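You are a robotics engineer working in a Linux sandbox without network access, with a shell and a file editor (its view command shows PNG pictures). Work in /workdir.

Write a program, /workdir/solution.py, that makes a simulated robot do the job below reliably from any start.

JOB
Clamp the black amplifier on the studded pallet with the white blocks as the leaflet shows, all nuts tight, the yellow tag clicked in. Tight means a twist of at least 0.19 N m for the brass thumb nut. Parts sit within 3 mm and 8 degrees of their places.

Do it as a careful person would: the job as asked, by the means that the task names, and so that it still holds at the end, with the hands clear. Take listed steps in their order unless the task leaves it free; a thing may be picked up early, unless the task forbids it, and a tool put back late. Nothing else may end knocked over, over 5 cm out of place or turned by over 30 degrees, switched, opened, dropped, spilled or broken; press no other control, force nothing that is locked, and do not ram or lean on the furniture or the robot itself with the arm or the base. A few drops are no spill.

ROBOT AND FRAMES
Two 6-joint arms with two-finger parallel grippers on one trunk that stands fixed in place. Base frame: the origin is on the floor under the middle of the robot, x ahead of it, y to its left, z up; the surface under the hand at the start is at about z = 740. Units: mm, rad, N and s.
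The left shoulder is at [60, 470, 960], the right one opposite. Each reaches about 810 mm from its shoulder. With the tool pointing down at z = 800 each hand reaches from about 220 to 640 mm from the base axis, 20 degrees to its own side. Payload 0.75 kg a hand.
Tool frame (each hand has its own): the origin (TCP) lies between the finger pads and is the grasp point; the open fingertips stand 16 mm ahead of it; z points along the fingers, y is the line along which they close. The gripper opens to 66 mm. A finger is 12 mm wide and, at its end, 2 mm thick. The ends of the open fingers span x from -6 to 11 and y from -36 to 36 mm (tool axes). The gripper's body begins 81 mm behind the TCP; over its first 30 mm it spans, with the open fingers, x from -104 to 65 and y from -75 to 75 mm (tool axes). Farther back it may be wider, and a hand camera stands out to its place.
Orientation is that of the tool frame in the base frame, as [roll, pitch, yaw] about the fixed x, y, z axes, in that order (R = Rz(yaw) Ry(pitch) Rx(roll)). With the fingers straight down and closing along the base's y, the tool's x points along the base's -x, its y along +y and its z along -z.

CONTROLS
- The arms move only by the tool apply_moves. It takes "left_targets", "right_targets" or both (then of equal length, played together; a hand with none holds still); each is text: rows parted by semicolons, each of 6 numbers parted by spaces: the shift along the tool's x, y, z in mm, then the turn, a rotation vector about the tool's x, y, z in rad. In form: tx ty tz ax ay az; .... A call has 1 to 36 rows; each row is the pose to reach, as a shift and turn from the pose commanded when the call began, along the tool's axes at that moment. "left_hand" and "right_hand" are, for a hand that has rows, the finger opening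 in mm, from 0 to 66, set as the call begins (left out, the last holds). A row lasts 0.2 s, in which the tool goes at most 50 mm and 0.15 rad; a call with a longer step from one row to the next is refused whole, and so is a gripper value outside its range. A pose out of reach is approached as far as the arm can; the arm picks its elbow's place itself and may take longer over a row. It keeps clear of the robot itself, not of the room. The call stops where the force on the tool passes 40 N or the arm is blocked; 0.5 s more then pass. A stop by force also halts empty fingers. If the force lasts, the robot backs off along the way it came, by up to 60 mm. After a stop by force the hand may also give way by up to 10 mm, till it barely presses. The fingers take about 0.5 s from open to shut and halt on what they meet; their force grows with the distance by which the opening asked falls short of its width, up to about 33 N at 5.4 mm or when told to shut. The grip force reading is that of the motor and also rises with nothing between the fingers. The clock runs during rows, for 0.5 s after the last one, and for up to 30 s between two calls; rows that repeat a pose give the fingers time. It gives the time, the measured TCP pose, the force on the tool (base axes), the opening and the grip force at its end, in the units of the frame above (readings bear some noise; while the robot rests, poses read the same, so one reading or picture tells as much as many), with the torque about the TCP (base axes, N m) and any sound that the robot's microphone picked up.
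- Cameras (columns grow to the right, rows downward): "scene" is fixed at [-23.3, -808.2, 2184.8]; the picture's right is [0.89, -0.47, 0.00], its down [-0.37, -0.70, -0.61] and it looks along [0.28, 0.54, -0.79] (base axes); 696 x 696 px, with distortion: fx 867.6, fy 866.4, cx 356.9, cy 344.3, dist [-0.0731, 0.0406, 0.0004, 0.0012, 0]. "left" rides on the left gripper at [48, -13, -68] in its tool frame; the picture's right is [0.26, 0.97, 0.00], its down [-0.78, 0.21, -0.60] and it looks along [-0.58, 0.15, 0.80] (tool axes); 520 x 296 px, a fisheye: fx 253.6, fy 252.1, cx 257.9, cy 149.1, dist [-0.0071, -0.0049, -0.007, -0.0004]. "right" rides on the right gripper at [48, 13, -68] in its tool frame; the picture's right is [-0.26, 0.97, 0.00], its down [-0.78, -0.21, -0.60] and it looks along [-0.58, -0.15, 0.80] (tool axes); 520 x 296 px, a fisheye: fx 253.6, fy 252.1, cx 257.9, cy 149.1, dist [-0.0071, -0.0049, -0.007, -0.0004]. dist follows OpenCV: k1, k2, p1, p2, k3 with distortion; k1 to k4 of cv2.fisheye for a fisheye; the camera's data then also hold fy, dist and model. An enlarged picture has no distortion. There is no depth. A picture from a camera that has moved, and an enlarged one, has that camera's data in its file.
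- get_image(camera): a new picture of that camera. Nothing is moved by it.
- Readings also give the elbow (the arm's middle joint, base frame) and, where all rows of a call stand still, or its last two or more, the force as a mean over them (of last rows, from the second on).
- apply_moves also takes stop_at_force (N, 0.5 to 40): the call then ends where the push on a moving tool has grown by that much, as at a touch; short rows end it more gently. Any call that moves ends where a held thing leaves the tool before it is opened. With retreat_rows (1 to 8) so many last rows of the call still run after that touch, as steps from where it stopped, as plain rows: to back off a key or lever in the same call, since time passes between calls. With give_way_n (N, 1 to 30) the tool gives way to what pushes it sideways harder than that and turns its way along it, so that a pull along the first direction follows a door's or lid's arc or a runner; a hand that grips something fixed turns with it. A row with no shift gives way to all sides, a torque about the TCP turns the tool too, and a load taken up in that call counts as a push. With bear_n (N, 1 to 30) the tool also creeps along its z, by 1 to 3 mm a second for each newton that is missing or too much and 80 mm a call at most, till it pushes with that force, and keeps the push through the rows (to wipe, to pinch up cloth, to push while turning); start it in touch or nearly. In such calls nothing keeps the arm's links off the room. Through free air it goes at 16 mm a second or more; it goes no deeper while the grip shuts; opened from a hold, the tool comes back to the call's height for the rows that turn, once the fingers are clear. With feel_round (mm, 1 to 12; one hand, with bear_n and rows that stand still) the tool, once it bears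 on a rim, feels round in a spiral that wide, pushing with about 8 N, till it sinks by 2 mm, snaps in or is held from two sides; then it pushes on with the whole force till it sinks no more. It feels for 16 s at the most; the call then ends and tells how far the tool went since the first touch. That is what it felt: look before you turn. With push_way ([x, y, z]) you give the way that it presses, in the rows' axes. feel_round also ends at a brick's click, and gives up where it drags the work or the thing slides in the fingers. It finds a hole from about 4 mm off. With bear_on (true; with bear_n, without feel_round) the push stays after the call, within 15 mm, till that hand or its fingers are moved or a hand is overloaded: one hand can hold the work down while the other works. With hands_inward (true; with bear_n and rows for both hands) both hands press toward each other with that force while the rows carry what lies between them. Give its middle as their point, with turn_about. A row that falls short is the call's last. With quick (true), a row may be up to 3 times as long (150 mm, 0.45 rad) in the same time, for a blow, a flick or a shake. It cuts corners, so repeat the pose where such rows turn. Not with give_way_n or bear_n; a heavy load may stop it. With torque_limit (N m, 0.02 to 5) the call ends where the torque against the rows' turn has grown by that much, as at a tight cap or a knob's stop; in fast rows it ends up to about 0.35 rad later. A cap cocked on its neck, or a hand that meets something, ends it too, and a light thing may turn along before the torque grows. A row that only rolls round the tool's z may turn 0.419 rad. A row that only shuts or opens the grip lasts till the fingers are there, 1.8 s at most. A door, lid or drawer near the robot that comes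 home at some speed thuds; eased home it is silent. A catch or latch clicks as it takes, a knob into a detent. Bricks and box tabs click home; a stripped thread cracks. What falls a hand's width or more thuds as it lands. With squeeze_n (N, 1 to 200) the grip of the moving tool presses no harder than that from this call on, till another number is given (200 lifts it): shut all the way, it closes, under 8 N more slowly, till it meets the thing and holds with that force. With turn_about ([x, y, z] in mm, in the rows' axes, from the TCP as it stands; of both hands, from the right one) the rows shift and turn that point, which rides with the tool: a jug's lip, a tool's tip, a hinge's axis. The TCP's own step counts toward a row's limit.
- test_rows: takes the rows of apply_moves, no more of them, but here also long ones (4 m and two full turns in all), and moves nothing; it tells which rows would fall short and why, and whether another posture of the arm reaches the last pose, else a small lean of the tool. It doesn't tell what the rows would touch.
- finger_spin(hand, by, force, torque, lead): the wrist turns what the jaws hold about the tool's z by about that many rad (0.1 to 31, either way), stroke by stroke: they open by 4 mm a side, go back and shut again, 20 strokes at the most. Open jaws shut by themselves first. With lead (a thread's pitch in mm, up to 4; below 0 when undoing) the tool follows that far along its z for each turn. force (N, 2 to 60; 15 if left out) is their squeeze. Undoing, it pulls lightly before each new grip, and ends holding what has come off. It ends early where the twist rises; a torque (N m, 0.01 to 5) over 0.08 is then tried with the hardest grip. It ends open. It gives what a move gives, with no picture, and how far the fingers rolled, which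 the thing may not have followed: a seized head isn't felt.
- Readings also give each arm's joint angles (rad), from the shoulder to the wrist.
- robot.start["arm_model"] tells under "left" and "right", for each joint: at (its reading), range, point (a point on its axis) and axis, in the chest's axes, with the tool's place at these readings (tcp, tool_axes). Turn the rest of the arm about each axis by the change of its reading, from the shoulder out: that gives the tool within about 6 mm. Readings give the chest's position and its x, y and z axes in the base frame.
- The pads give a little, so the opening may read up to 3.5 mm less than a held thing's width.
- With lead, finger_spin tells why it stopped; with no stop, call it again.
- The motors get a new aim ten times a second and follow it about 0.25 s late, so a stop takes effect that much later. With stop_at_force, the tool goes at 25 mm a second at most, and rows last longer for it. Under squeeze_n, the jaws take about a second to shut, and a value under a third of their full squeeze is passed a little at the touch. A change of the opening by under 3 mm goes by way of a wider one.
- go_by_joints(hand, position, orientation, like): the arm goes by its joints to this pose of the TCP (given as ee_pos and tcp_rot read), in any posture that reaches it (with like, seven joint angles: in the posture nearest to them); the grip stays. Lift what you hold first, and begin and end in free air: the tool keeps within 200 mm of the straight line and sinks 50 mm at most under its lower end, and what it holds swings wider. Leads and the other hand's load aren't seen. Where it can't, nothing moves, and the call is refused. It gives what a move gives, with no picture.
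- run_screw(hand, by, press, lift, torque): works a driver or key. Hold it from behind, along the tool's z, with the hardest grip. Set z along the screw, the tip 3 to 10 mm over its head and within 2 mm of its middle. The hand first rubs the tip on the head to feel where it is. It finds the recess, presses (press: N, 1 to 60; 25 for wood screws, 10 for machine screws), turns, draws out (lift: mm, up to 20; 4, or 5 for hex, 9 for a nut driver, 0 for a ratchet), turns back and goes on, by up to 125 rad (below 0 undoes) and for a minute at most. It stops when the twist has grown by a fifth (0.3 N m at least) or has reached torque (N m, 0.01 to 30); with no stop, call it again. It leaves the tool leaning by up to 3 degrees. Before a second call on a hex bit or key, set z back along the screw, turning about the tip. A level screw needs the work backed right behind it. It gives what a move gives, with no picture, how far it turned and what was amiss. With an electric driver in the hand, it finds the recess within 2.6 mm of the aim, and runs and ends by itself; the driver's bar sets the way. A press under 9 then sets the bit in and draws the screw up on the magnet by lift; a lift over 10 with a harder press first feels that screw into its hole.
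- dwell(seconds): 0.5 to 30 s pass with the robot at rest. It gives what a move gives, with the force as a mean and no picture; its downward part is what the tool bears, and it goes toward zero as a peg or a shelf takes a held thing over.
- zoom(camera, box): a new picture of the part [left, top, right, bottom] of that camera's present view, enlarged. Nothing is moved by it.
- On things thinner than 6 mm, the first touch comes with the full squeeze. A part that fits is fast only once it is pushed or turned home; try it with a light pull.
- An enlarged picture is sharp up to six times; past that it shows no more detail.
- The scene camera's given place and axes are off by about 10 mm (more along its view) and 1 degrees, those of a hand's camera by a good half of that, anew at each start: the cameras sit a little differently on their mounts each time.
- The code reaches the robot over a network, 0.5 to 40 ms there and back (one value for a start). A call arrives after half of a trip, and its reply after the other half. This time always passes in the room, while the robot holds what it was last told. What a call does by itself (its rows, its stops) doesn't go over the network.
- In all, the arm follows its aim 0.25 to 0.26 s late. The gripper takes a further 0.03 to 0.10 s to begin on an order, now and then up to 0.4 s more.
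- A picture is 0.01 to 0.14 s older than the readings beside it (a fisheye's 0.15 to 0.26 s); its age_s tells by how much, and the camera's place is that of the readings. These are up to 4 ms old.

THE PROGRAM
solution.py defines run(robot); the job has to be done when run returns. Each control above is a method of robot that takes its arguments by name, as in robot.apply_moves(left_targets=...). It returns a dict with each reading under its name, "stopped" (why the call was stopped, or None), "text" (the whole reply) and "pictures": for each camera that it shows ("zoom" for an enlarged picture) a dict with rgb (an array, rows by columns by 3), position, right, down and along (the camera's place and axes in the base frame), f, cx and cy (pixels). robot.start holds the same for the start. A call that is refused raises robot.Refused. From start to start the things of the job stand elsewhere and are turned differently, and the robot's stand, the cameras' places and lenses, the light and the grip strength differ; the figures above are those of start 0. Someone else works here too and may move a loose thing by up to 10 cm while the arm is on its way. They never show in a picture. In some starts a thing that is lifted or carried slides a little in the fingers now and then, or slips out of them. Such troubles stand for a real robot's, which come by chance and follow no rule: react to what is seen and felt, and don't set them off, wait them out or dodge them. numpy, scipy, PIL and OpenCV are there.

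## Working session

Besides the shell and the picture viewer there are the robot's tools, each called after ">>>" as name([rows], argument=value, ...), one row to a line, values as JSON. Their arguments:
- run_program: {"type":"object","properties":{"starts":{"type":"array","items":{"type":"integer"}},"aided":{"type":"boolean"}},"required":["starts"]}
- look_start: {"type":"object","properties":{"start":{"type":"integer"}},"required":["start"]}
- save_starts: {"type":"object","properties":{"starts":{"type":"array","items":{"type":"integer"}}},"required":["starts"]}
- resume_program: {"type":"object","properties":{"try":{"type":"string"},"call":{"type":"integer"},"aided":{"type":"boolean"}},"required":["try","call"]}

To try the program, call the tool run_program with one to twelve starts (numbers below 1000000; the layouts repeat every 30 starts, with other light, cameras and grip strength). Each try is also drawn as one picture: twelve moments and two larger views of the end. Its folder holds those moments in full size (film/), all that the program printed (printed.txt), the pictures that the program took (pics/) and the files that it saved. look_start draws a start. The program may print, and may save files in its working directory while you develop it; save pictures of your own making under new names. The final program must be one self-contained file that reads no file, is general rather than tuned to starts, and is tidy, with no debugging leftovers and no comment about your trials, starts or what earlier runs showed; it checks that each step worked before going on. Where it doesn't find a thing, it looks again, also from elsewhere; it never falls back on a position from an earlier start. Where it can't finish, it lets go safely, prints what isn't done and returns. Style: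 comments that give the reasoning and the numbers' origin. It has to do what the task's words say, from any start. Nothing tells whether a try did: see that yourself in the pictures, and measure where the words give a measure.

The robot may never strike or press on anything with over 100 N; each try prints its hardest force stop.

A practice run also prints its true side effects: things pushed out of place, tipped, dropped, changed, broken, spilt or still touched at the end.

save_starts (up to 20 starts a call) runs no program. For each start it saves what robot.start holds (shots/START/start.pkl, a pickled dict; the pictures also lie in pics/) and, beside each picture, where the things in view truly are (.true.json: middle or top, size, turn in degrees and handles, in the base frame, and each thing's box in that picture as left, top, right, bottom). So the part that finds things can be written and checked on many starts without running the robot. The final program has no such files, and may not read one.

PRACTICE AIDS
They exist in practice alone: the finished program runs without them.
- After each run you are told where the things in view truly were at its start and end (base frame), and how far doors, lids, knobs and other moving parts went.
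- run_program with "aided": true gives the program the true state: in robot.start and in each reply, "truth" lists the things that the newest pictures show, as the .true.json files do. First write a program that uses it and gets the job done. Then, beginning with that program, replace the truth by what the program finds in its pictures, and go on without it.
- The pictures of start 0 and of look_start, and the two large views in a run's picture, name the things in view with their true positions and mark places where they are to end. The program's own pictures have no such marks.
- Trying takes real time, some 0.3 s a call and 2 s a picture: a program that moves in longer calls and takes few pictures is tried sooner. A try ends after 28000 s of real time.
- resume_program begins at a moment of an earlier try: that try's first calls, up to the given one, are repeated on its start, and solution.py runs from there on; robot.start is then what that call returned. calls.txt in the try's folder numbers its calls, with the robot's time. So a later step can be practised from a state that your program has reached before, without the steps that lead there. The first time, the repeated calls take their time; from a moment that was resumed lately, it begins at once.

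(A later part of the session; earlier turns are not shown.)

>>> run_program(starts=[282,270,271,272,273,275,276,277,278,279,280,281])

```text
start 282: the program ran to its end; ended at 3091 s after 1592 calls; force stops 0; side effects: none; picture: runs/050_start282/film.png
truly, at the start (base frame, mm): studded pallet middle [364.0, 98.0, 762.0], turned 95.0 degrees; blue rest middle [321.0, 326.0, 749.0], turned 169.0 degrees; blue rest middle [594.0, 66.0, 749.0], turned -174.0 degrees; black amplifier middle [514.0, 331.0, 754.0], turned 173.0 degrees; white clamp block middle [533.0, -355.0, 749.0], turned -51.0 degrees; white clamp block middle [309.0, -325.0, 749.0], turned 73.0 degrees; white clamp block middle [571.0, -127.0, 749.0], turned -103.0 degrees; white clamp block middle [469.0, -164.0, 749.0], turned -110.0 degrees; brass thumb nut middle [484.0, -288.0, 754.0], turned 132.0 degrees; brass thumb nut middle [451.0, -235.0, 754.0], turned 147.0 degrees; brass thumb nut middle [315.0, -239.0, 754.0], turned -20.0 degrees; brass thumb nut middle [544.0, -247.0, 754.0], turned -142.0 degrees; yellow code tag middle [669.0, 255.0, 748.0], turned 43.0 degrees; leaflet middle [753.0, -3.0, 873.0], turned -92.0 degrees
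truly, at the end (base frame, mm): studded pallet middle [347.0, 120.0, 762.0], turned 95.0 degrees; blue rest middle [355.0, 46.0, 761.0], turned -84.0 degrees; blue rest middle [342.0, 181.0, 761.0], turned 95.0 degrees; black amplifier middle [348.0, 114.0, 775.0], turned 95.0 degrees; white clamp block middle [440.0, 223.0, 765.0], turned -2.0 degrees; white clamp block middle [388.0, 159.0, 761.0], turned 95.0 degrees; white clamp block middle [396.0, 76.0, 761.0], turned 96.0 degrees; white clamp block middle [308.0, 68.0, 761.0], turned -85.0 degrees; brass thumb nut middle [393.0, 160.0, 784.0], turned 103.0 degrees; brass thumb nut middle [401.0, 76.0, 784.0], turned 144.0 degrees; brass thumb nut middle [303.0, 67.0, 784.0], turned -8.0 degrees; brass thumb nut middle [295.0, 150.0, 784.0], turned -106.0 degrees; yellow code tag middle [278.0, -9.0, 760.0], turned -39.0 degrees; box of nitrile gloves middle [621.0, -570.0, 1064.0], turned -90.0 degrees
Trouble: the pallet isn't where it was
Trouble: the white block doesn't go into its place
Trouble: a white block isn't where it was
Trouble: no white block is found
Trouble: the pallet isn't where it was
Trouble: the pallet isn't where it was
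Trouble: the pallet isn't where it was
Trouble: the pallet isn't where it was
Trouble: the pallet isn't where it was
Trouble: a yellow tag doesn't sit right
Trouble: a yellow tag doesn't sit right
Trouble: a yellow tag doesn't sit right
Trouble: the tag hasn't clicked in
Trouble: a yellow tag doesn't sit right
Trouble: the tag hasn't clicked in
Trouble: a yellow tag doesn't sit right
Not done: fitting a yellow tag

start 270: the program ran to its end; ended at 1485 s after 829 calls; force stops 0; side effects: none; picture: runs/050_start270/film.png
truly, at the start (base frame, mm): studded pallet middle [381.0, 101.0, 762.0], turned -95.0 degrees; blue rest middle [304.0, 427.0, 749.0], turned 52.0 degrees; blue rest middle [297.0, 347.0, 749.0], turned 70.0 degrees; black amplifier middle [532.0, 381.0, 754.0], turned 125.0 degrees; white clamp block middle [338.0, -147.0, 749.0], turned -123.0 degrees; white clamp block middle [570.0, -121.0, 749.0], turned -110.0 degrees; white clamp block middle [400.0, -217.0, 749.0], turned -141.0 degrees; white clamp block middle [595.0, -189.0, 749.0], turned 53.0 degrees; brass thumb nut middle [408.0, -144.0, 754.0], turned -15.0 degrees; brass thumb nut middle [469.0, -143.0, 754.0], turned 78.0 degrees; brass thumb nut middle [572.0, 17.0, 754.0], turned 95.0 degrees; brass thumb nut middle [598.0, -56.0, 754.0], turned -140.0 degrees; yellow code tag middle [585.0, 144.0, 748.0], turned 136.0 degrees; leaflet middle [772.0, 35.0, 873.0], turned -87.0 degrees
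truly, at the end (base frame, mm): studded pallet middle [369.0, 116.0, 762.0], turned -96.0 degrees; blue rest middle [363.0, 55.0, 761.0], turned -96.0 degrees; blue rest middle [377.0, 191.0, 761.0], turned 84.0 degrees; black amplifier middle [370.0, 124.0, 775.0], turned -96.0 degrees; white clamp block middle [417.0, 161.0, 761.0], turned 85.0 degrees; white clamp block middle [409.0, 77.0, 761.0], turned 84.0 degrees; white clamp block middle [321.0, 86.0, 761.0], turned -96.0 degrees; white clamp block middle [331.0, 169.0, 761.0], turned -96.0 degrees; brass thumb nut middle [414.0, 76.0, 784.0], turned -23.0 degrees; brass thumb nut middle [316.0, 87.0, 784.0], turned 83.0 degrees; brass thumb nut middle [423.0, 160.0, 784.0], turned 80.0 degrees; brass thumb nut middle [325.0, 170.0, 784.0], turned -47.0 degrees; yellow code tag middle [281.0, 24.0, 760.0], turned -35.0 degrees; box of nitrile gloves middle [621.0, -470.0, 1064.0], turned -90.0 degrees
Trouble: the right arm was stopped: stopped in row 2 (right hand): the held thing left the tool; the commanded pose is now the measured one
Trouble: the thumb nut doesn't go into its place
Done.

start 271: the program ran to its end; ended at 1552 s after 888 calls; force stops 0; side effects: none; picture: runs/050_start271/film.png
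truly, at the start (base frame, mm): studded pallet middle [400.0, 17.0, 762.0], turned -89.0 degrees; blue rest middle [289.0, 312.0, 749.0], turned 111.0 degrees; blue rest middle [363.0, 231.0, 749.0], turned 66.0 degrees; black amplifier middle [490.0, 273.0, 754.0], turned -107.0 degrees; white clamp block middle [556.0, -236.0, 749.0], turned -41.0 degrees; white clamp block middle [385.0, -180.0, 749.0], turned -1.0 degrees; white clamp block middle [355.0, -245.0, 749.0], turned 85.0 degrees; white clamp block middle [282.0, -172.0, 749.0], turned 67.0 degrees; brass thumb nut middle [491.0, -286.0, 754.0], turned 30.0 degrees; brass thumb nut middle [502.0, -190.0, 754.0], turned -91.0 degrees; brass thumb nut middle [607.0, -111.0, 754.0], turned -155.0 degrees; brass thumb nut middle [603.0, -339.0, 754.0], turned 108.0 degrees; yellow code tag middle [608.0, 85.0, 748.0], turned -24.0 degrees
truly, at the end (base frame, mm): studded pallet middle [392.0, 6.0, 762.0], turned -90.0 degrees; blue rest middle [392.0, -55.0, 761.0], turned -90.0 degrees; blue rest middle [393.0, 81.0, 761.0], turned 89.0 degrees; black amplifier middle [393.0, 13.0, 775.0], turned -90.0 degrees; white clamp block middle [348.0, -29.0, 761.0], turned -90.0 degrees; white clamp block middle [349.0, 55.0, 761.0], turned -90.0 degrees; white clamp block middle [436.0, -29.0, 761.0], turned 90.0 degrees; white clamp block middle [436.0, 54.0, 761.0], turned 90.0 degrees; brass thumb nut middle [343.0, -29.0, 784.0], turned 53.0 degrees; brass thumb nut middle [343.0, 55.0, 784.0], turned -103.0 degrees; brass thumb nut middle [441.0, -29.0, 784.0], turned -165.0 degrees; brass thumb nut middle [441.0, 55.0, 784.0], turned 89.0 degrees; yellow code tag middle [314.0, -95.0, 760.0],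 turned -117.0 degrees; box of nitrile gloves middle [621.0, -570.0, 1064.0], turned -90.0 degrees
Trouble: the right arm was stopped: stopped in row 15 (right hand): the held thing left the tool; the commanded pose is now the measured one
Done.

start 272: the program ran to its end; ended at 1387 s after 792 calls; force stops 0; side effects: none; picture: runs/050_start272/film.png
truly, at the start (base frame, mm): studded pallet middle [397.0, -7.0, 762.0], turned -90.0 degrees; blue rest middle [292.0, 278.0, 749.0], turned 146.0 degrees; blue rest middle [317.0, 181.0, 749.0], turned 101.0 degrees; black amplifier middle [466.0, 308.0, 754.0], turned 42.0 degrees; white clamp block middle [453.0, -276.0, 749.0], turned 169.0 degrees; white clamp block middle [346.0, -223.0, 749.0], turned 97.0 degrees; white clamp block middle [583.0, -273.0, 749.0], turned -134.0 degrees; white clamp block middle [292.0, -251.0, 749.0], turned -12.0 degrees; brass thumb nut middle [403.0, -338.0, 754.0], turned 143.0 degrees; brass thumb nut middle [525.0, -195.0, 754.0], turned -129.0 degrees; brass thumb nut middle [661.0, -261.0, 754.0], turned -133.0 degrees; brass thumb nut middle [464.0, -204.0, 754.0], turned 133.0 degrees; yellow code tag middle [578.0, 117.0, 748.0], turned 179.0 degrees; leaflet middle [772.0, 47.0, 873.0], turned -89.0 degrees
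truly, at the end (base frame, mm): studded pallet middle [390.0, -12.0, 762.0], turned -91.0 degrees; blue rest middle [389.0, -73.0, 761.0], turned -90.0 degrees; blue rest middle [391.0, 63.0, 761.0], turned 89.0 degrees; black amplifier middle [390.0, -4.0, 775.0], turned -91.0 degrees; white clamp block middle [347.0, 38.0, 761.0], turned -91.0 degrees; white clamp block middle [433.0, -47.0, 761.0], turned 89.0 degrees; white clamp block middle [346.0, -46.0, 761.0], turned -91.0 degrees; white clamp block middle [434.0, 36.0, 761.0], turned 90.0 degrees; brass thumb nut middle [341.0, 37.0, 784.0], turned 108.0 degrees; brass thumb nut middle [438.0, -48.0, 784.0], turned -151.0 degrees; brass thumb nut middle [439.0, 36.0, 784.0], turned -109.0 degrees; brass thumb nut middle [340.0, -47.0, 784.0], turned 140.0 degrees; yellow code tag middle [310.0, -112.0, 760.0], turned 148.0 degrees; box of nitrile gloves middle [621.0, -570.0, 1064.0], turned -90.0 degrees
Trouble: a white block isn't where it was
Done.

start 273: the program ran to its end; ended at 1404 s after 794 calls; force stops 0; side effects: none; picture: runs/050_start273/film.png
truly, at the start (base frame, mm): studded pallet middle [360.0, -116.0, 762.0], turned -90.0 degrees; blue rest middle [309.0, 214.0, 749.0], turned 138.0 degrees; blue rest middle [303.0, 105.0, 749.0], turned -133.0 degrees; black amplifier middle [449.0, 144.0, 754.0], turned -170.0 degrees; white clamp block middle [488.0, -316.0, 749.0], turned 122.0 degrees; white clamp block middle [423.0, -363.0, 749.0], turned -137.0 degrees; white clamp block middle [569.0, -333.0, 749.0], turned 156.0 degrees; white clamp block middle [477.0, -443.0, 749.0], turned 160.0 degrees; brass thumb nut middle [320.0, -353.0, 754.0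], turned -149.0 degrees; brass thumb nut middle [269.0, -327.0, 754.0], turned -96.0 degrees; brass thumb nut middle [578.0, -230.0, 754.0], turned 57.0 degrees; brass thumb nut middle [546.0, -134.0, 754.0], turned -128.0 degrees; yellow code tag middle [610.0, -132.0, 748.0], turned 7.0 degrees
truly, at the end (base frame, mm): studded pallet middle [352.0, -124.0, 762.0], turned -90.0 degrees; blue rest middle [351.0, -185.0, 761.0], turned -90.0 degrees; blue rest middle [352.0, -49.0, 761.0], turned 90.0 degrees; black amplifier middle [352.0, -116.0, 775.0], turned -90.0 degrees; white clamp block middle [395.0, -159.0, 761.0], turned 90.0 degrees; white clamp block middle [308.0, -159.0, 761.0], turned -91.0 degrees; white clamp block middle [396.0, -75.0, 761.0], turned 89.0 degrees; white clamp block middle [309.0, -74.0, 761.0], turned -90.0 degrees; brass thumb nut middle [401.0, -76.0, 784.0], turned -153.0 degrees; brass thumb nut middle [302.0, -159.0, 784.0], turned 120.0 degrees; brass thumb nut middle [303.0, -75.0, 784.0], turned 57.0 degrees; brass thumb nut middle [401.0, -160.0, 784.0], turned 165.0 degrees; yellow code tag middle [273.0, -225.0, 760.0], turned 170.0 degrees
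Trouble: a black amplifier isn't where it was
Done.

start 275: the program ran to its end; ended at 1616 s after 895 calls; force stops 0; side effects: none; picture: runs/050_start275/film.png
truly, at the start (base frame, mm): studded pallet middle [432.0, 91.0, 762.0], turned -88.0 degrees; blue rest middle [669.0, 397.0, 749.0], turned 45.0 degrees; blue rest middle [305.0, 304.0, 749.0], turned -17.0 degrees; black amplifier middle [497.0, 405.0, 754.0], turned -152.0 degrees; white clamp block middle [584.0, -137.0, 749.0], turned -94.0 degrees; white clamp block middle [524.0, -125.0, 749.0], turned 86.0 degrees; white clamp block middle [291.0, -108.0, 749.0], turned 110.0 degrees; white clamp block middle [465.0, -118.0, 749.0], turned 145.0 degrees; brass thumb nut middle [407.0, -243.0, 754.0], turned 148.0 degrees; brass thumb nut middle [463.0, -201.0, 754.0], turned 16.0 degrees; brass thumb nut middle [626.0, 147.0, 754.0], turned 72.0 degrees; brass thumb nut middle [558.0, -210.0, 754.0], turned -139.0 degrees; yellow code tag middle [557.0, 288.0, 748.0], turned 167.0 degrees
truly, at the end (base frame, mm): studded pallet middle [437.0, 86.0, 762.0], turned -88.0 degrees; blue rest middle [440.0, 25.0, 761.0], turned -88.0 degrees; blue rest middle [435.0, 161.0, 761.0], turned 91.0 degrees; black amplifier middle [438.0, 92.0, 775.0], turned -88.0 degrees; white clamp block middle [395.0, 50.0, 761.0], turned -89.0 degrees; white clamp block middle [482.0, 53.0, 761.0], turned 92.0 degrees; white clamp block middle [480.0, 137.0, 761.0], turned 92.0 degrees; white clamp block middle [392.0, 133.0, 761.0], turned -88.0 degrees; brass thumb nut middle [389.0, 49.0, 784.0], turned 155.0 degrees; brass thumb nut middle [485.0, 137.0, 784.0], turned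 40.0 degrees; brass thumb nut middle [488.0, 53.0, 784.0], turned 20.0 degrees; brass thumb nut middle [387.0, 133.0, 784.0], turned -178.0 degrees; yellow code tag middle [363.0, -18.0, 760.0], turned 138.0 degrees; box of nitrile gloves middle [671.0, -470.0, 1064.0], turned -90.0 degrees
Done.

start 276: the program ran to its end; ended at 1726 s after 922 calls; force stops 0; side effects: none; picture: runs/050_start276/film.png
truly, at the start (base frame, mm): studded pallet middle [437.0, 56.0, 762.0], turned -89.0 degrees; blue rest middle [367.0, 352.0, 749.0], turned -59.0 degrees; blue rest middle [713.0, 351.0, 749.0], turned -113.0 degrees; black amplifier middle [547.0, 312.0, 754.0], turned -96.0 degrees; white clamp block middle [317.0, -151.0, 749.0], turned -34.0 degrees; white clamp block middle [404.0, -172.0, 749.0], turned -2.0 degrees; white clamp block middle [481.0, -225.0, 749.0], turned -175.0 degrees; white clamp block middle [448.0, -280.0, 749.0], turned -21.0 degrees; brass thumb nut middle [632.0, -9.0, 754.0], turned 109.0 degrees; brass thumb nut middle [303.0, -295.0, 754.0], turned -126.0 degrees; brass thumb nut middle [539.0, -127.0, 754.0], turned -130.0 degrees; brass thumb nut middle [591.0, -177.0, 754.0], turned -75.0 degrees; yellow code tag middle [634.0, 135.0, 748.0], turned -111.0 degrees
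truly, at the end (base frame, mm): studded pallet middle [414.0, 63.0, 762.0], turned -89.0 degrees; blue rest middle [416.0, 2.0, 761.0], turned -89.0 degrees; blue rest middle [413.0, 138.0, 761.0], turned 91.0 degrees; black amplifier middle [414.0, 69.0, 775.0], turned -89.0 degrees; white clamp block middle [371.0, 27.0, 761.0], turned -89.0 degrees; white clamp block middle [457.0, 113.0, 761.0], turned 91.0 degrees; white clamp block middle [369.0, 111.0, 761.0], turned -88.0 degrees; white clamp block middle [458.0, 29.0, 761.0], turned 91.0 degrees; brass thumb nut middle [462.0, 113.0, 784.0], turned -89.0 degrees; brass thumb nut middle [366.0, 27.0, 784.0], turned -114.0 degrees; brass thumb nut middle [464.0, 29.0, 784.0], turned -89.0 degrees; brass thumb nut middle [364.0, 111.0, 784.0], turned -64.0 degrees; yellow code tag middle [338.0, -40.0, 760.0], turned -171.0 degrees
Trouble: a white block isn't where it was
Done.

start 277: the program ran to its end; ended at 1587 s after 884 calls; force stops 0; side effects: none; picture: runs/050_start277/film.png
truly, at the start (base frame, mm): studded pallet middle [447.0, -7.0, 762.0], turned -90.0 degrees; blue rest middle [350.0, 273.0, 749.0], turned 151.0 degrees; blue rest middle [341.0, 181.0, 749.0], turned 77.0 degrees; black amplifier middle [492.0, 242.0, 754.0], turned -77.0 degrees; white clamp block middle [309.0, -255.0, 749.0], turned -146.0 degrees; white clamp block middle [457.0, -268.0, 749.0], turned -8.0 degrees; white clamp block middle [603.0, -203.0, 749.0], turned -42.0 degrees; white clamp block middle [322.0, -329.0, 749.0], turned 0.0 degrees; brass thumb nut middle [620.0, 9.0, 754.0], turned -48.0 degrees; brass thumb nut middle [501.0, -205.0, 754.0], turned -66.0 degrees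; brass thumb nut middle [393.0, -188.0, 754.0], turned 164.0 degrees; brass thumb nut middle [559.0, -313.0, 754.0], turned 97.0 degrees; yellow code tag middle [620.0, 240.0, 748.0], turned 86.0 degrees
truly, at the end (base frame, mm): studded pallet middle [433.0, -20.0, 762.0], turned -93.0 degrees; blue rest middle [431.0, -81.0, 761.0], turned -92.0 degrees; blue rest middle [437.0, 55.0, 761.0], turned 88.0 degrees; black amplifier middle [434.0, -13.0, 775.0], turned -92.0 degrees; white clamp block middle [476.0, -57.0, 761.0], turned 87.0 degrees; white clamp block middle [388.0, -53.0, 761.0], turned -92.0 degrees; white clamp block middle [479.0, 27.0, 761.0], turned 87.0 degrees; white clamp block middle [392.0, 31.0, 761.0], turned -92.0 degrees; brass thumb nut middle [386.0, 31.0, 784.0], turned 95.0 degrees; brass thumb nut middle [485.0, 26.0, 784.0], turned 128.0 degrees; brass thumb nut middle [481.0, -58.0, 784.0], turned 142.0 degrees; brass thumb nut middle [383.0, -53.0, 784.0], turned 104.0 degrees; yellow code tag middle [351.0, -118.0, 760.0], turned 11.0 degrees
Trouble: a thumb nut isn't where it was
Done.

start 278: the program ran to its end; ended at 1571 s after 889 calls; force stops 0; side effects: none; picture: runs/050_start278/film.png
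truly, at the start (base frame, mm): studded pallet middle [410.0, -10.0, 762.0], turned -91.0 degrees; blue rest middle [316.0, 194.0, 749.0], turned 147.0 degrees; blue rest middle [328.0, 338.0, 749.0], turned -85.0 degrees; black amplifier middle [493.0, 289.0, 754.0], turned -85.0 degrees; white clamp block middle [414.0, -302.0, 749.0], turned 60.0 degrees; white clamp block middle [551.0, -227.0, 749.0], turned 163.0 degrees; white clamp block middle [326.0, -228.0, 749.0], turned -67.0 degrees; white clamp block middle [479.0, -284.0, 749.0], turned -103.0 degrees; brass thumb nut middle [616.0, -2.0, 754.0], turned 26.0 degrees; brass thumb nut middle [660.0, -167.0, 754.0], turned 149.0 degrees; brass thumb nut middle [668.0, -109.0, 754.0], turned -143.0 degrees; brass thumb nut middle [611.0, -229.0, 754.0], turned 93.0 degrees; yellow code tag middle [604.0, 179.0, 748.0], turned 96.0 degrees
truly, at the end (base frame, mm): studded pallet middle [404.0, 1.0, 762.0], turned -91.0 degrees; blue rest middle [406.0, 76.0, 761.0], turned 89.0 degrees; blue rest middle [403.0, -61.0, 761.0], turned -91.0 degrees; black amplifier middle [404.0, 9.0, 775.0], turned -91.0 degrees; white clamp block middle [448.0, 50.0, 761.0], turned 89.0 degrees; white clamp block middle [447.0, -35.0, 761.0], turned 88.0 degrees; white clamp block middle [360.0, -33.0, 761.0], turned -91.0 degrees; white clamp block middle [361.0, 50.0, 761.0], turned -91.0 degrees; brass thumb nut middle [454.0, 49.0, 784.0], turned 66.0 degrees; brass thumb nut middle [453.0, -35.0, 784.0], turned 147.0 degrees; brass thumb nut middle [356.0, 50.0, 784.0], turned -153.0 degrees; brass thumb nut middle [354.0, -34.0, 784.0], turned 96.0 degrees; yellow code tag middle [325.0, -99.0, 760.0], turned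 31.0 degrees
Trouble: a thumb nut isn't where it was
Trouble: no grasp gets at a thumb nut where it lay
Trouble: no grasp gets at a thumb nut where it lay
Trouble: no grasp gets at a thumb nut where it lay
Done.

start 279: the program ran to its end; ended at 1798 s after 1006 calls; force stops 0; side effects: none; picture: runs/050_start279/film.png
truly, at the start (base frame, mm): studded pallet middle [438.0, 87.0, 762.0], turned -88.0 degrees; blue rest middle [303.0, 400.0, 749.0], turned -178.0 degrees; blue rest middle [643.0, 266.0, 749.0], turned -171.0 degrees; black amplifier middle [446.0, 351.0, 754.0], turned 61.0 degrees; white clamp block middle [348.0, -201.0, 749.0], turned -87.0 degrees; white clamp block middle [519.0, -243.0, 749.0], turned -121.0 degrees; white clamp block middle [489.0, -104.0, 749.0], turned -76.0 degrees; white clamp block middle [579.0, -176.0, 749.0], turned -72.0 degrees; brass thumb nut middle [294.0, -219.0, 754.0], turned 7.0 degrees; brass thumb nut middle [661.0, -229.0, 754.0], turned -46.0 degrees; brass thumb nut middle [560.0, -95.0, 754.0], turned 2.0 degrees; brass thumb nut middle [634.0, 16.0, 754.0], turned 97.0 degrees; yellow code tag middle [622.0, 128.0, 748.0], turned 58.0 degrees
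truly, at the end (base frame, mm): studded pallet middle [442.0, 82.0, 762.0], turned -88.0 degrees; blue rest middle [444.0, 21.0, 761.0], turned -88.0 degrees; blue rest middle [440.0, 157.0, 761.0], turned 92.0 degrees; black amplifier middle [442.0, 88.0, 775.0], turned -88.0 degrees; white clamp block middle [485.0, 132.0, 761.0], turned 91.0 degrees; white clamp block middle [397.0, 129.0, 761.0], turned -88.0 degrees; white clamp block middle [400.0, 46.0, 761.0], turned -88.0 degrees; white clamp block middle [486.0, 49.0, 761.0], turned 92.0 degrees; brass thumb nut middle [490.0, 132.0, 784.0], turned 33.0 degrees; brass thumb nut middle [492.0, 48.0, 784.0], turned 11.0 degrees; brass thumb nut middle [394.0, 46.0, 784.0], turned -64.0 degrees; brass thumb nut middle [391.0, 129.0, 784.0], turned 159.0 degrees; yellow code tag middle [367.0, -21.0, 760.0], turned 37.0 degrees
Trouble: the right arm was stopped: stopped in row 12 (right hand): the held thing left the tool; the commanded pose is now the measured one
Trouble: the left arm was stopped: stopped in row 13 (left hand): the held thing left the tool; the commanded pose is now the measured one
Trouble: no grasp gets at a thumb nut where it lay
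Trouble: no grasp gets at a thumb nut where it lay
Trouble: no grasp gets at a thumb nut where it lay
Done.

start 280: the program ran to its end; ended at 1715 s after 934 calls; force stops 0; side effects: none; picture: runs/050_start280/film.png
truly, at the start (base frame, mm): studded pallet middle [414.0, 47.0, 762.0], turned -86.0 degrees; blue rest middle [618.0, 148.0, 749.0], turned 133.0 degrees; blue rest middle [346.0, 299.0, 749.0], turned -7.0 degrees; black amplifier middle [574.0, 329.0, 754.0], turned 57.0 degrees; white clamp block middle [484.0, -253.0, 749.0], turned -142.0 degrees; white clamp block middle [406.0, -271.0, 749.0], turned 125.0 degrees; white clamp block middle [650.0, -228.0, 749.0], turned -100.0 degrees; white clamp block middle [324.0, -221.0, 749.0], turned -22.0 degrees; brass thumb nut middle [558.0, -198.0, 754.0], turned -111.0 degrees; brass thumb nut middle [586.0, -266.0, 754.0], turned -172.0 degrees; brass thumb nut middle [627.0, 42.0, 754.0], turned 45.0 degrees; brass thumb nut middle [630.0, -121.0, 754.0], turned 123.0 degrees; yellow code tag middle [421.0, 301.0, 748.0], turned 8.0 degrees
truly, at the end (base frame, mm): studded pallet middle [394.0, 66.0, 762.0], turned -87.0 degrees; blue rest middle [398.0, 4.0, 761.0], turned -87.0 degrees; blue rest middle [389.0, 140.0, 761.0], turned 93.0 degrees; black amplifier middle [394.0, 71.0, 775.0], turned -87.0 degrees; white clamp block middle [347.0, 111.0, 761.0], turned -87.0 degrees; white clamp block middle [435.0, 116.0, 761.0], turned 93.0 degrees; white clamp block middle [440.0, 33.0, 761.0], turned 93.0 degrees; white clamp block middle [352.0, 28.0, 761.0], turned -87.0 degrees; brass thumb nut middle [347.0, 27.0, 784.0], turned -50.0 degrees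; brass thumb nut middle [445.0, 33.0, 784.0], turned -31.0 degrees; brass thumb nut middle [440.0, 117.0, 784.0], turned -58.0 degrees; brass thumb nut middle [342.0, 111.0, 784.0], turned 138.0 degrees; yellow code tag middle [322.0, -40.0, 760.0], turned -18.0 degrees
Trouble: a blue rest isn't where it was
Done.

start 281: the program ran to its end; ended at 1626 s after 930 calls; force stops 0; side effects: none; picture: runs/050_start281/film.png
truly, at the start (base frame, mm): studded pallet middle [498.0, -11.0, 762.0], turned -91.0 degrees; blue rest middle [364.0, 263.0, 749.0], turned 34.0 degrees; blue rest middle [444.0, 197.0, 749.0], turned 154.0 degrees; black amplifier middle [570.0, 239.0, 754.0], turned -107.0 degrees; white clamp block middle [386.0, -242.0, 749.0], turned 164.0 degrees; white clamp block middle [686.0, -176.0, 749.0], turned -104.0 degrees; white clamp block middle [602.0, -214.0, 749.0], turned -57.0 degrees; white clamp block middle [513.0, -233.0, 749.0], turned -138.0 degrees; brass thumb nut middle [682.0, -106.0, 754.0], turned 2.0 degrees; brass thumb nut middle [564.0, -333.0, 754.0], turned -165.0 degrees; brass thumb nut middle [455.0, -215.0, 754.0], turned 13.0 degrees; brass thumb nut middle [369.0, -369.0, 754.0], turned -153.0 degrees; yellow code tag middle [449.0, 317.0, 748.0], turned -41.0 degrees
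truly, at the end (base frame, mm): studded pallet middle [486.0, 1.0, 762.0], turned -88.0 degrees; blue rest middle [483.0, 76.0, 761.0], turned 91.0 degrees; blue rest middle [489.0, -61.0, 761.0], turned -88.0 degrees; black amplifier middle [486.0, 7.0, 775.0], turned -88.0 degrees; white clamp block middle [531.0, -32.0, 761.0], turned 93.0 degrees; white clamp block middle [528.0, 52.0, 761.0], turned 93.0 degrees; white clamp block middle [443.0, -36.0, 761.0], turned -88.0 degrees; white clamp block middle [440.0, 48.0, 761.0], turned -88.0 degrees; brass thumb nut middle [435.0, 47.0, 784.0], turned -164.0 degrees; brass thumb nut middle [533.0, 52.0, 784.0], turned 177.0 degrees; brass thumb nut middle [438.0, -36.0, 784.0], turned 9.0 degrees; brass thumb nut middle [536.0, -32.0, 784.0], turned -163.0 degrees; yellow code tag middle [412.0, -104.0, 760.0], turned 51.0 degrees
Trouble: the right arm was stopped: stopped in row 7 (right hand): the held thing left the tool; the commanded pose is now the measured one
Done.
```

```bash
cd /workdir; cmp solution.py dev/final_050.py && cmp solution.py runs/050_start281/solution.py && echo "solution.py is the file that ran"; cat runs/050_start282/printed.txt | tail -4
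```

```text
solution.py is the file that ran
Trouble: a yellow tag doesn't sit right
Trouble: the tag hasn't clicked in
Trouble: a yellow tag doesn't sit right
Not done: fitting a yellow tag
```

View /workdir/runs/050_start282/film.png

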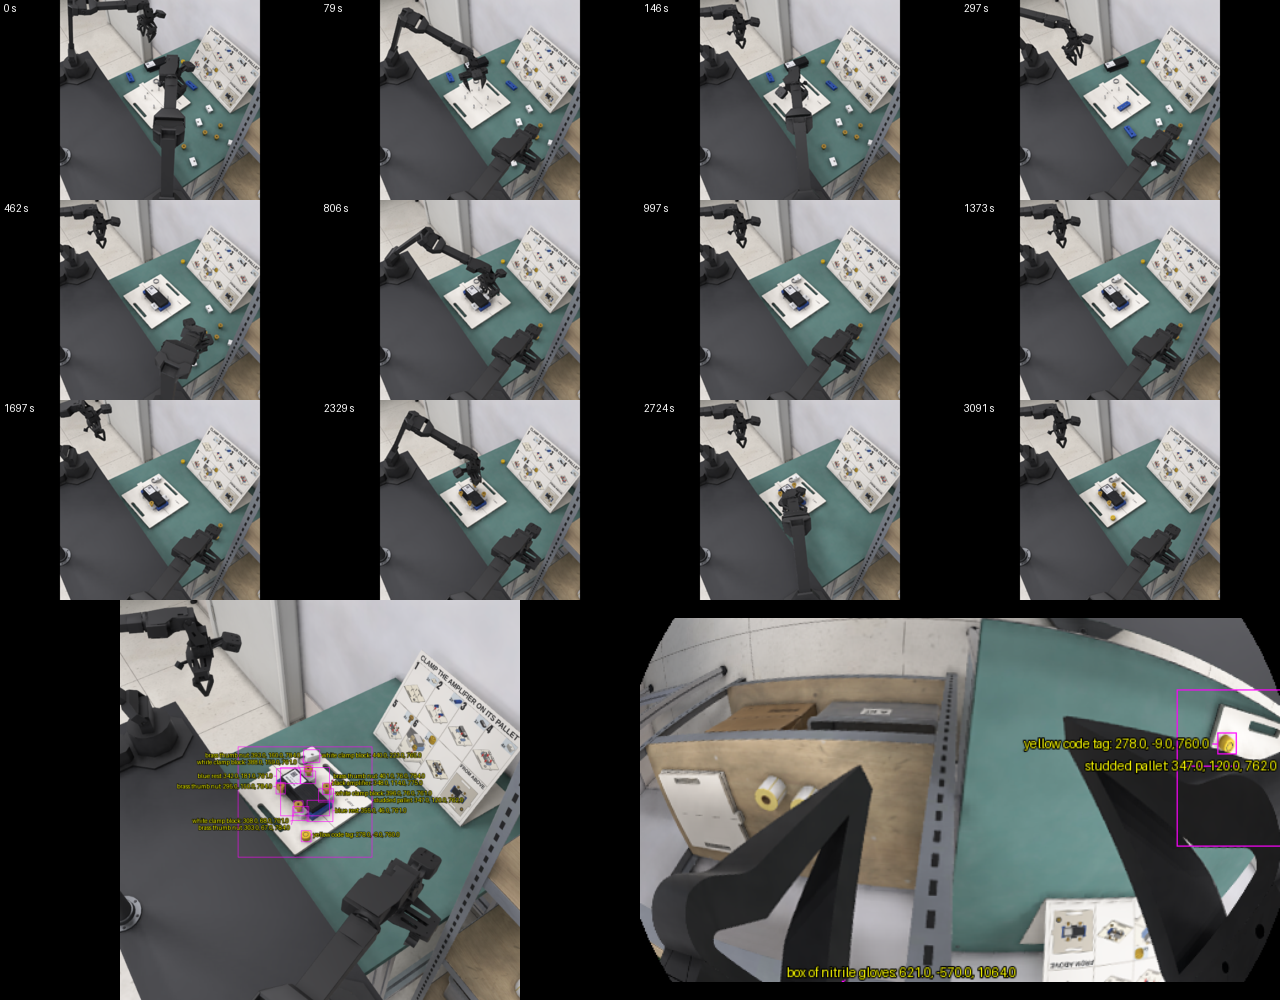

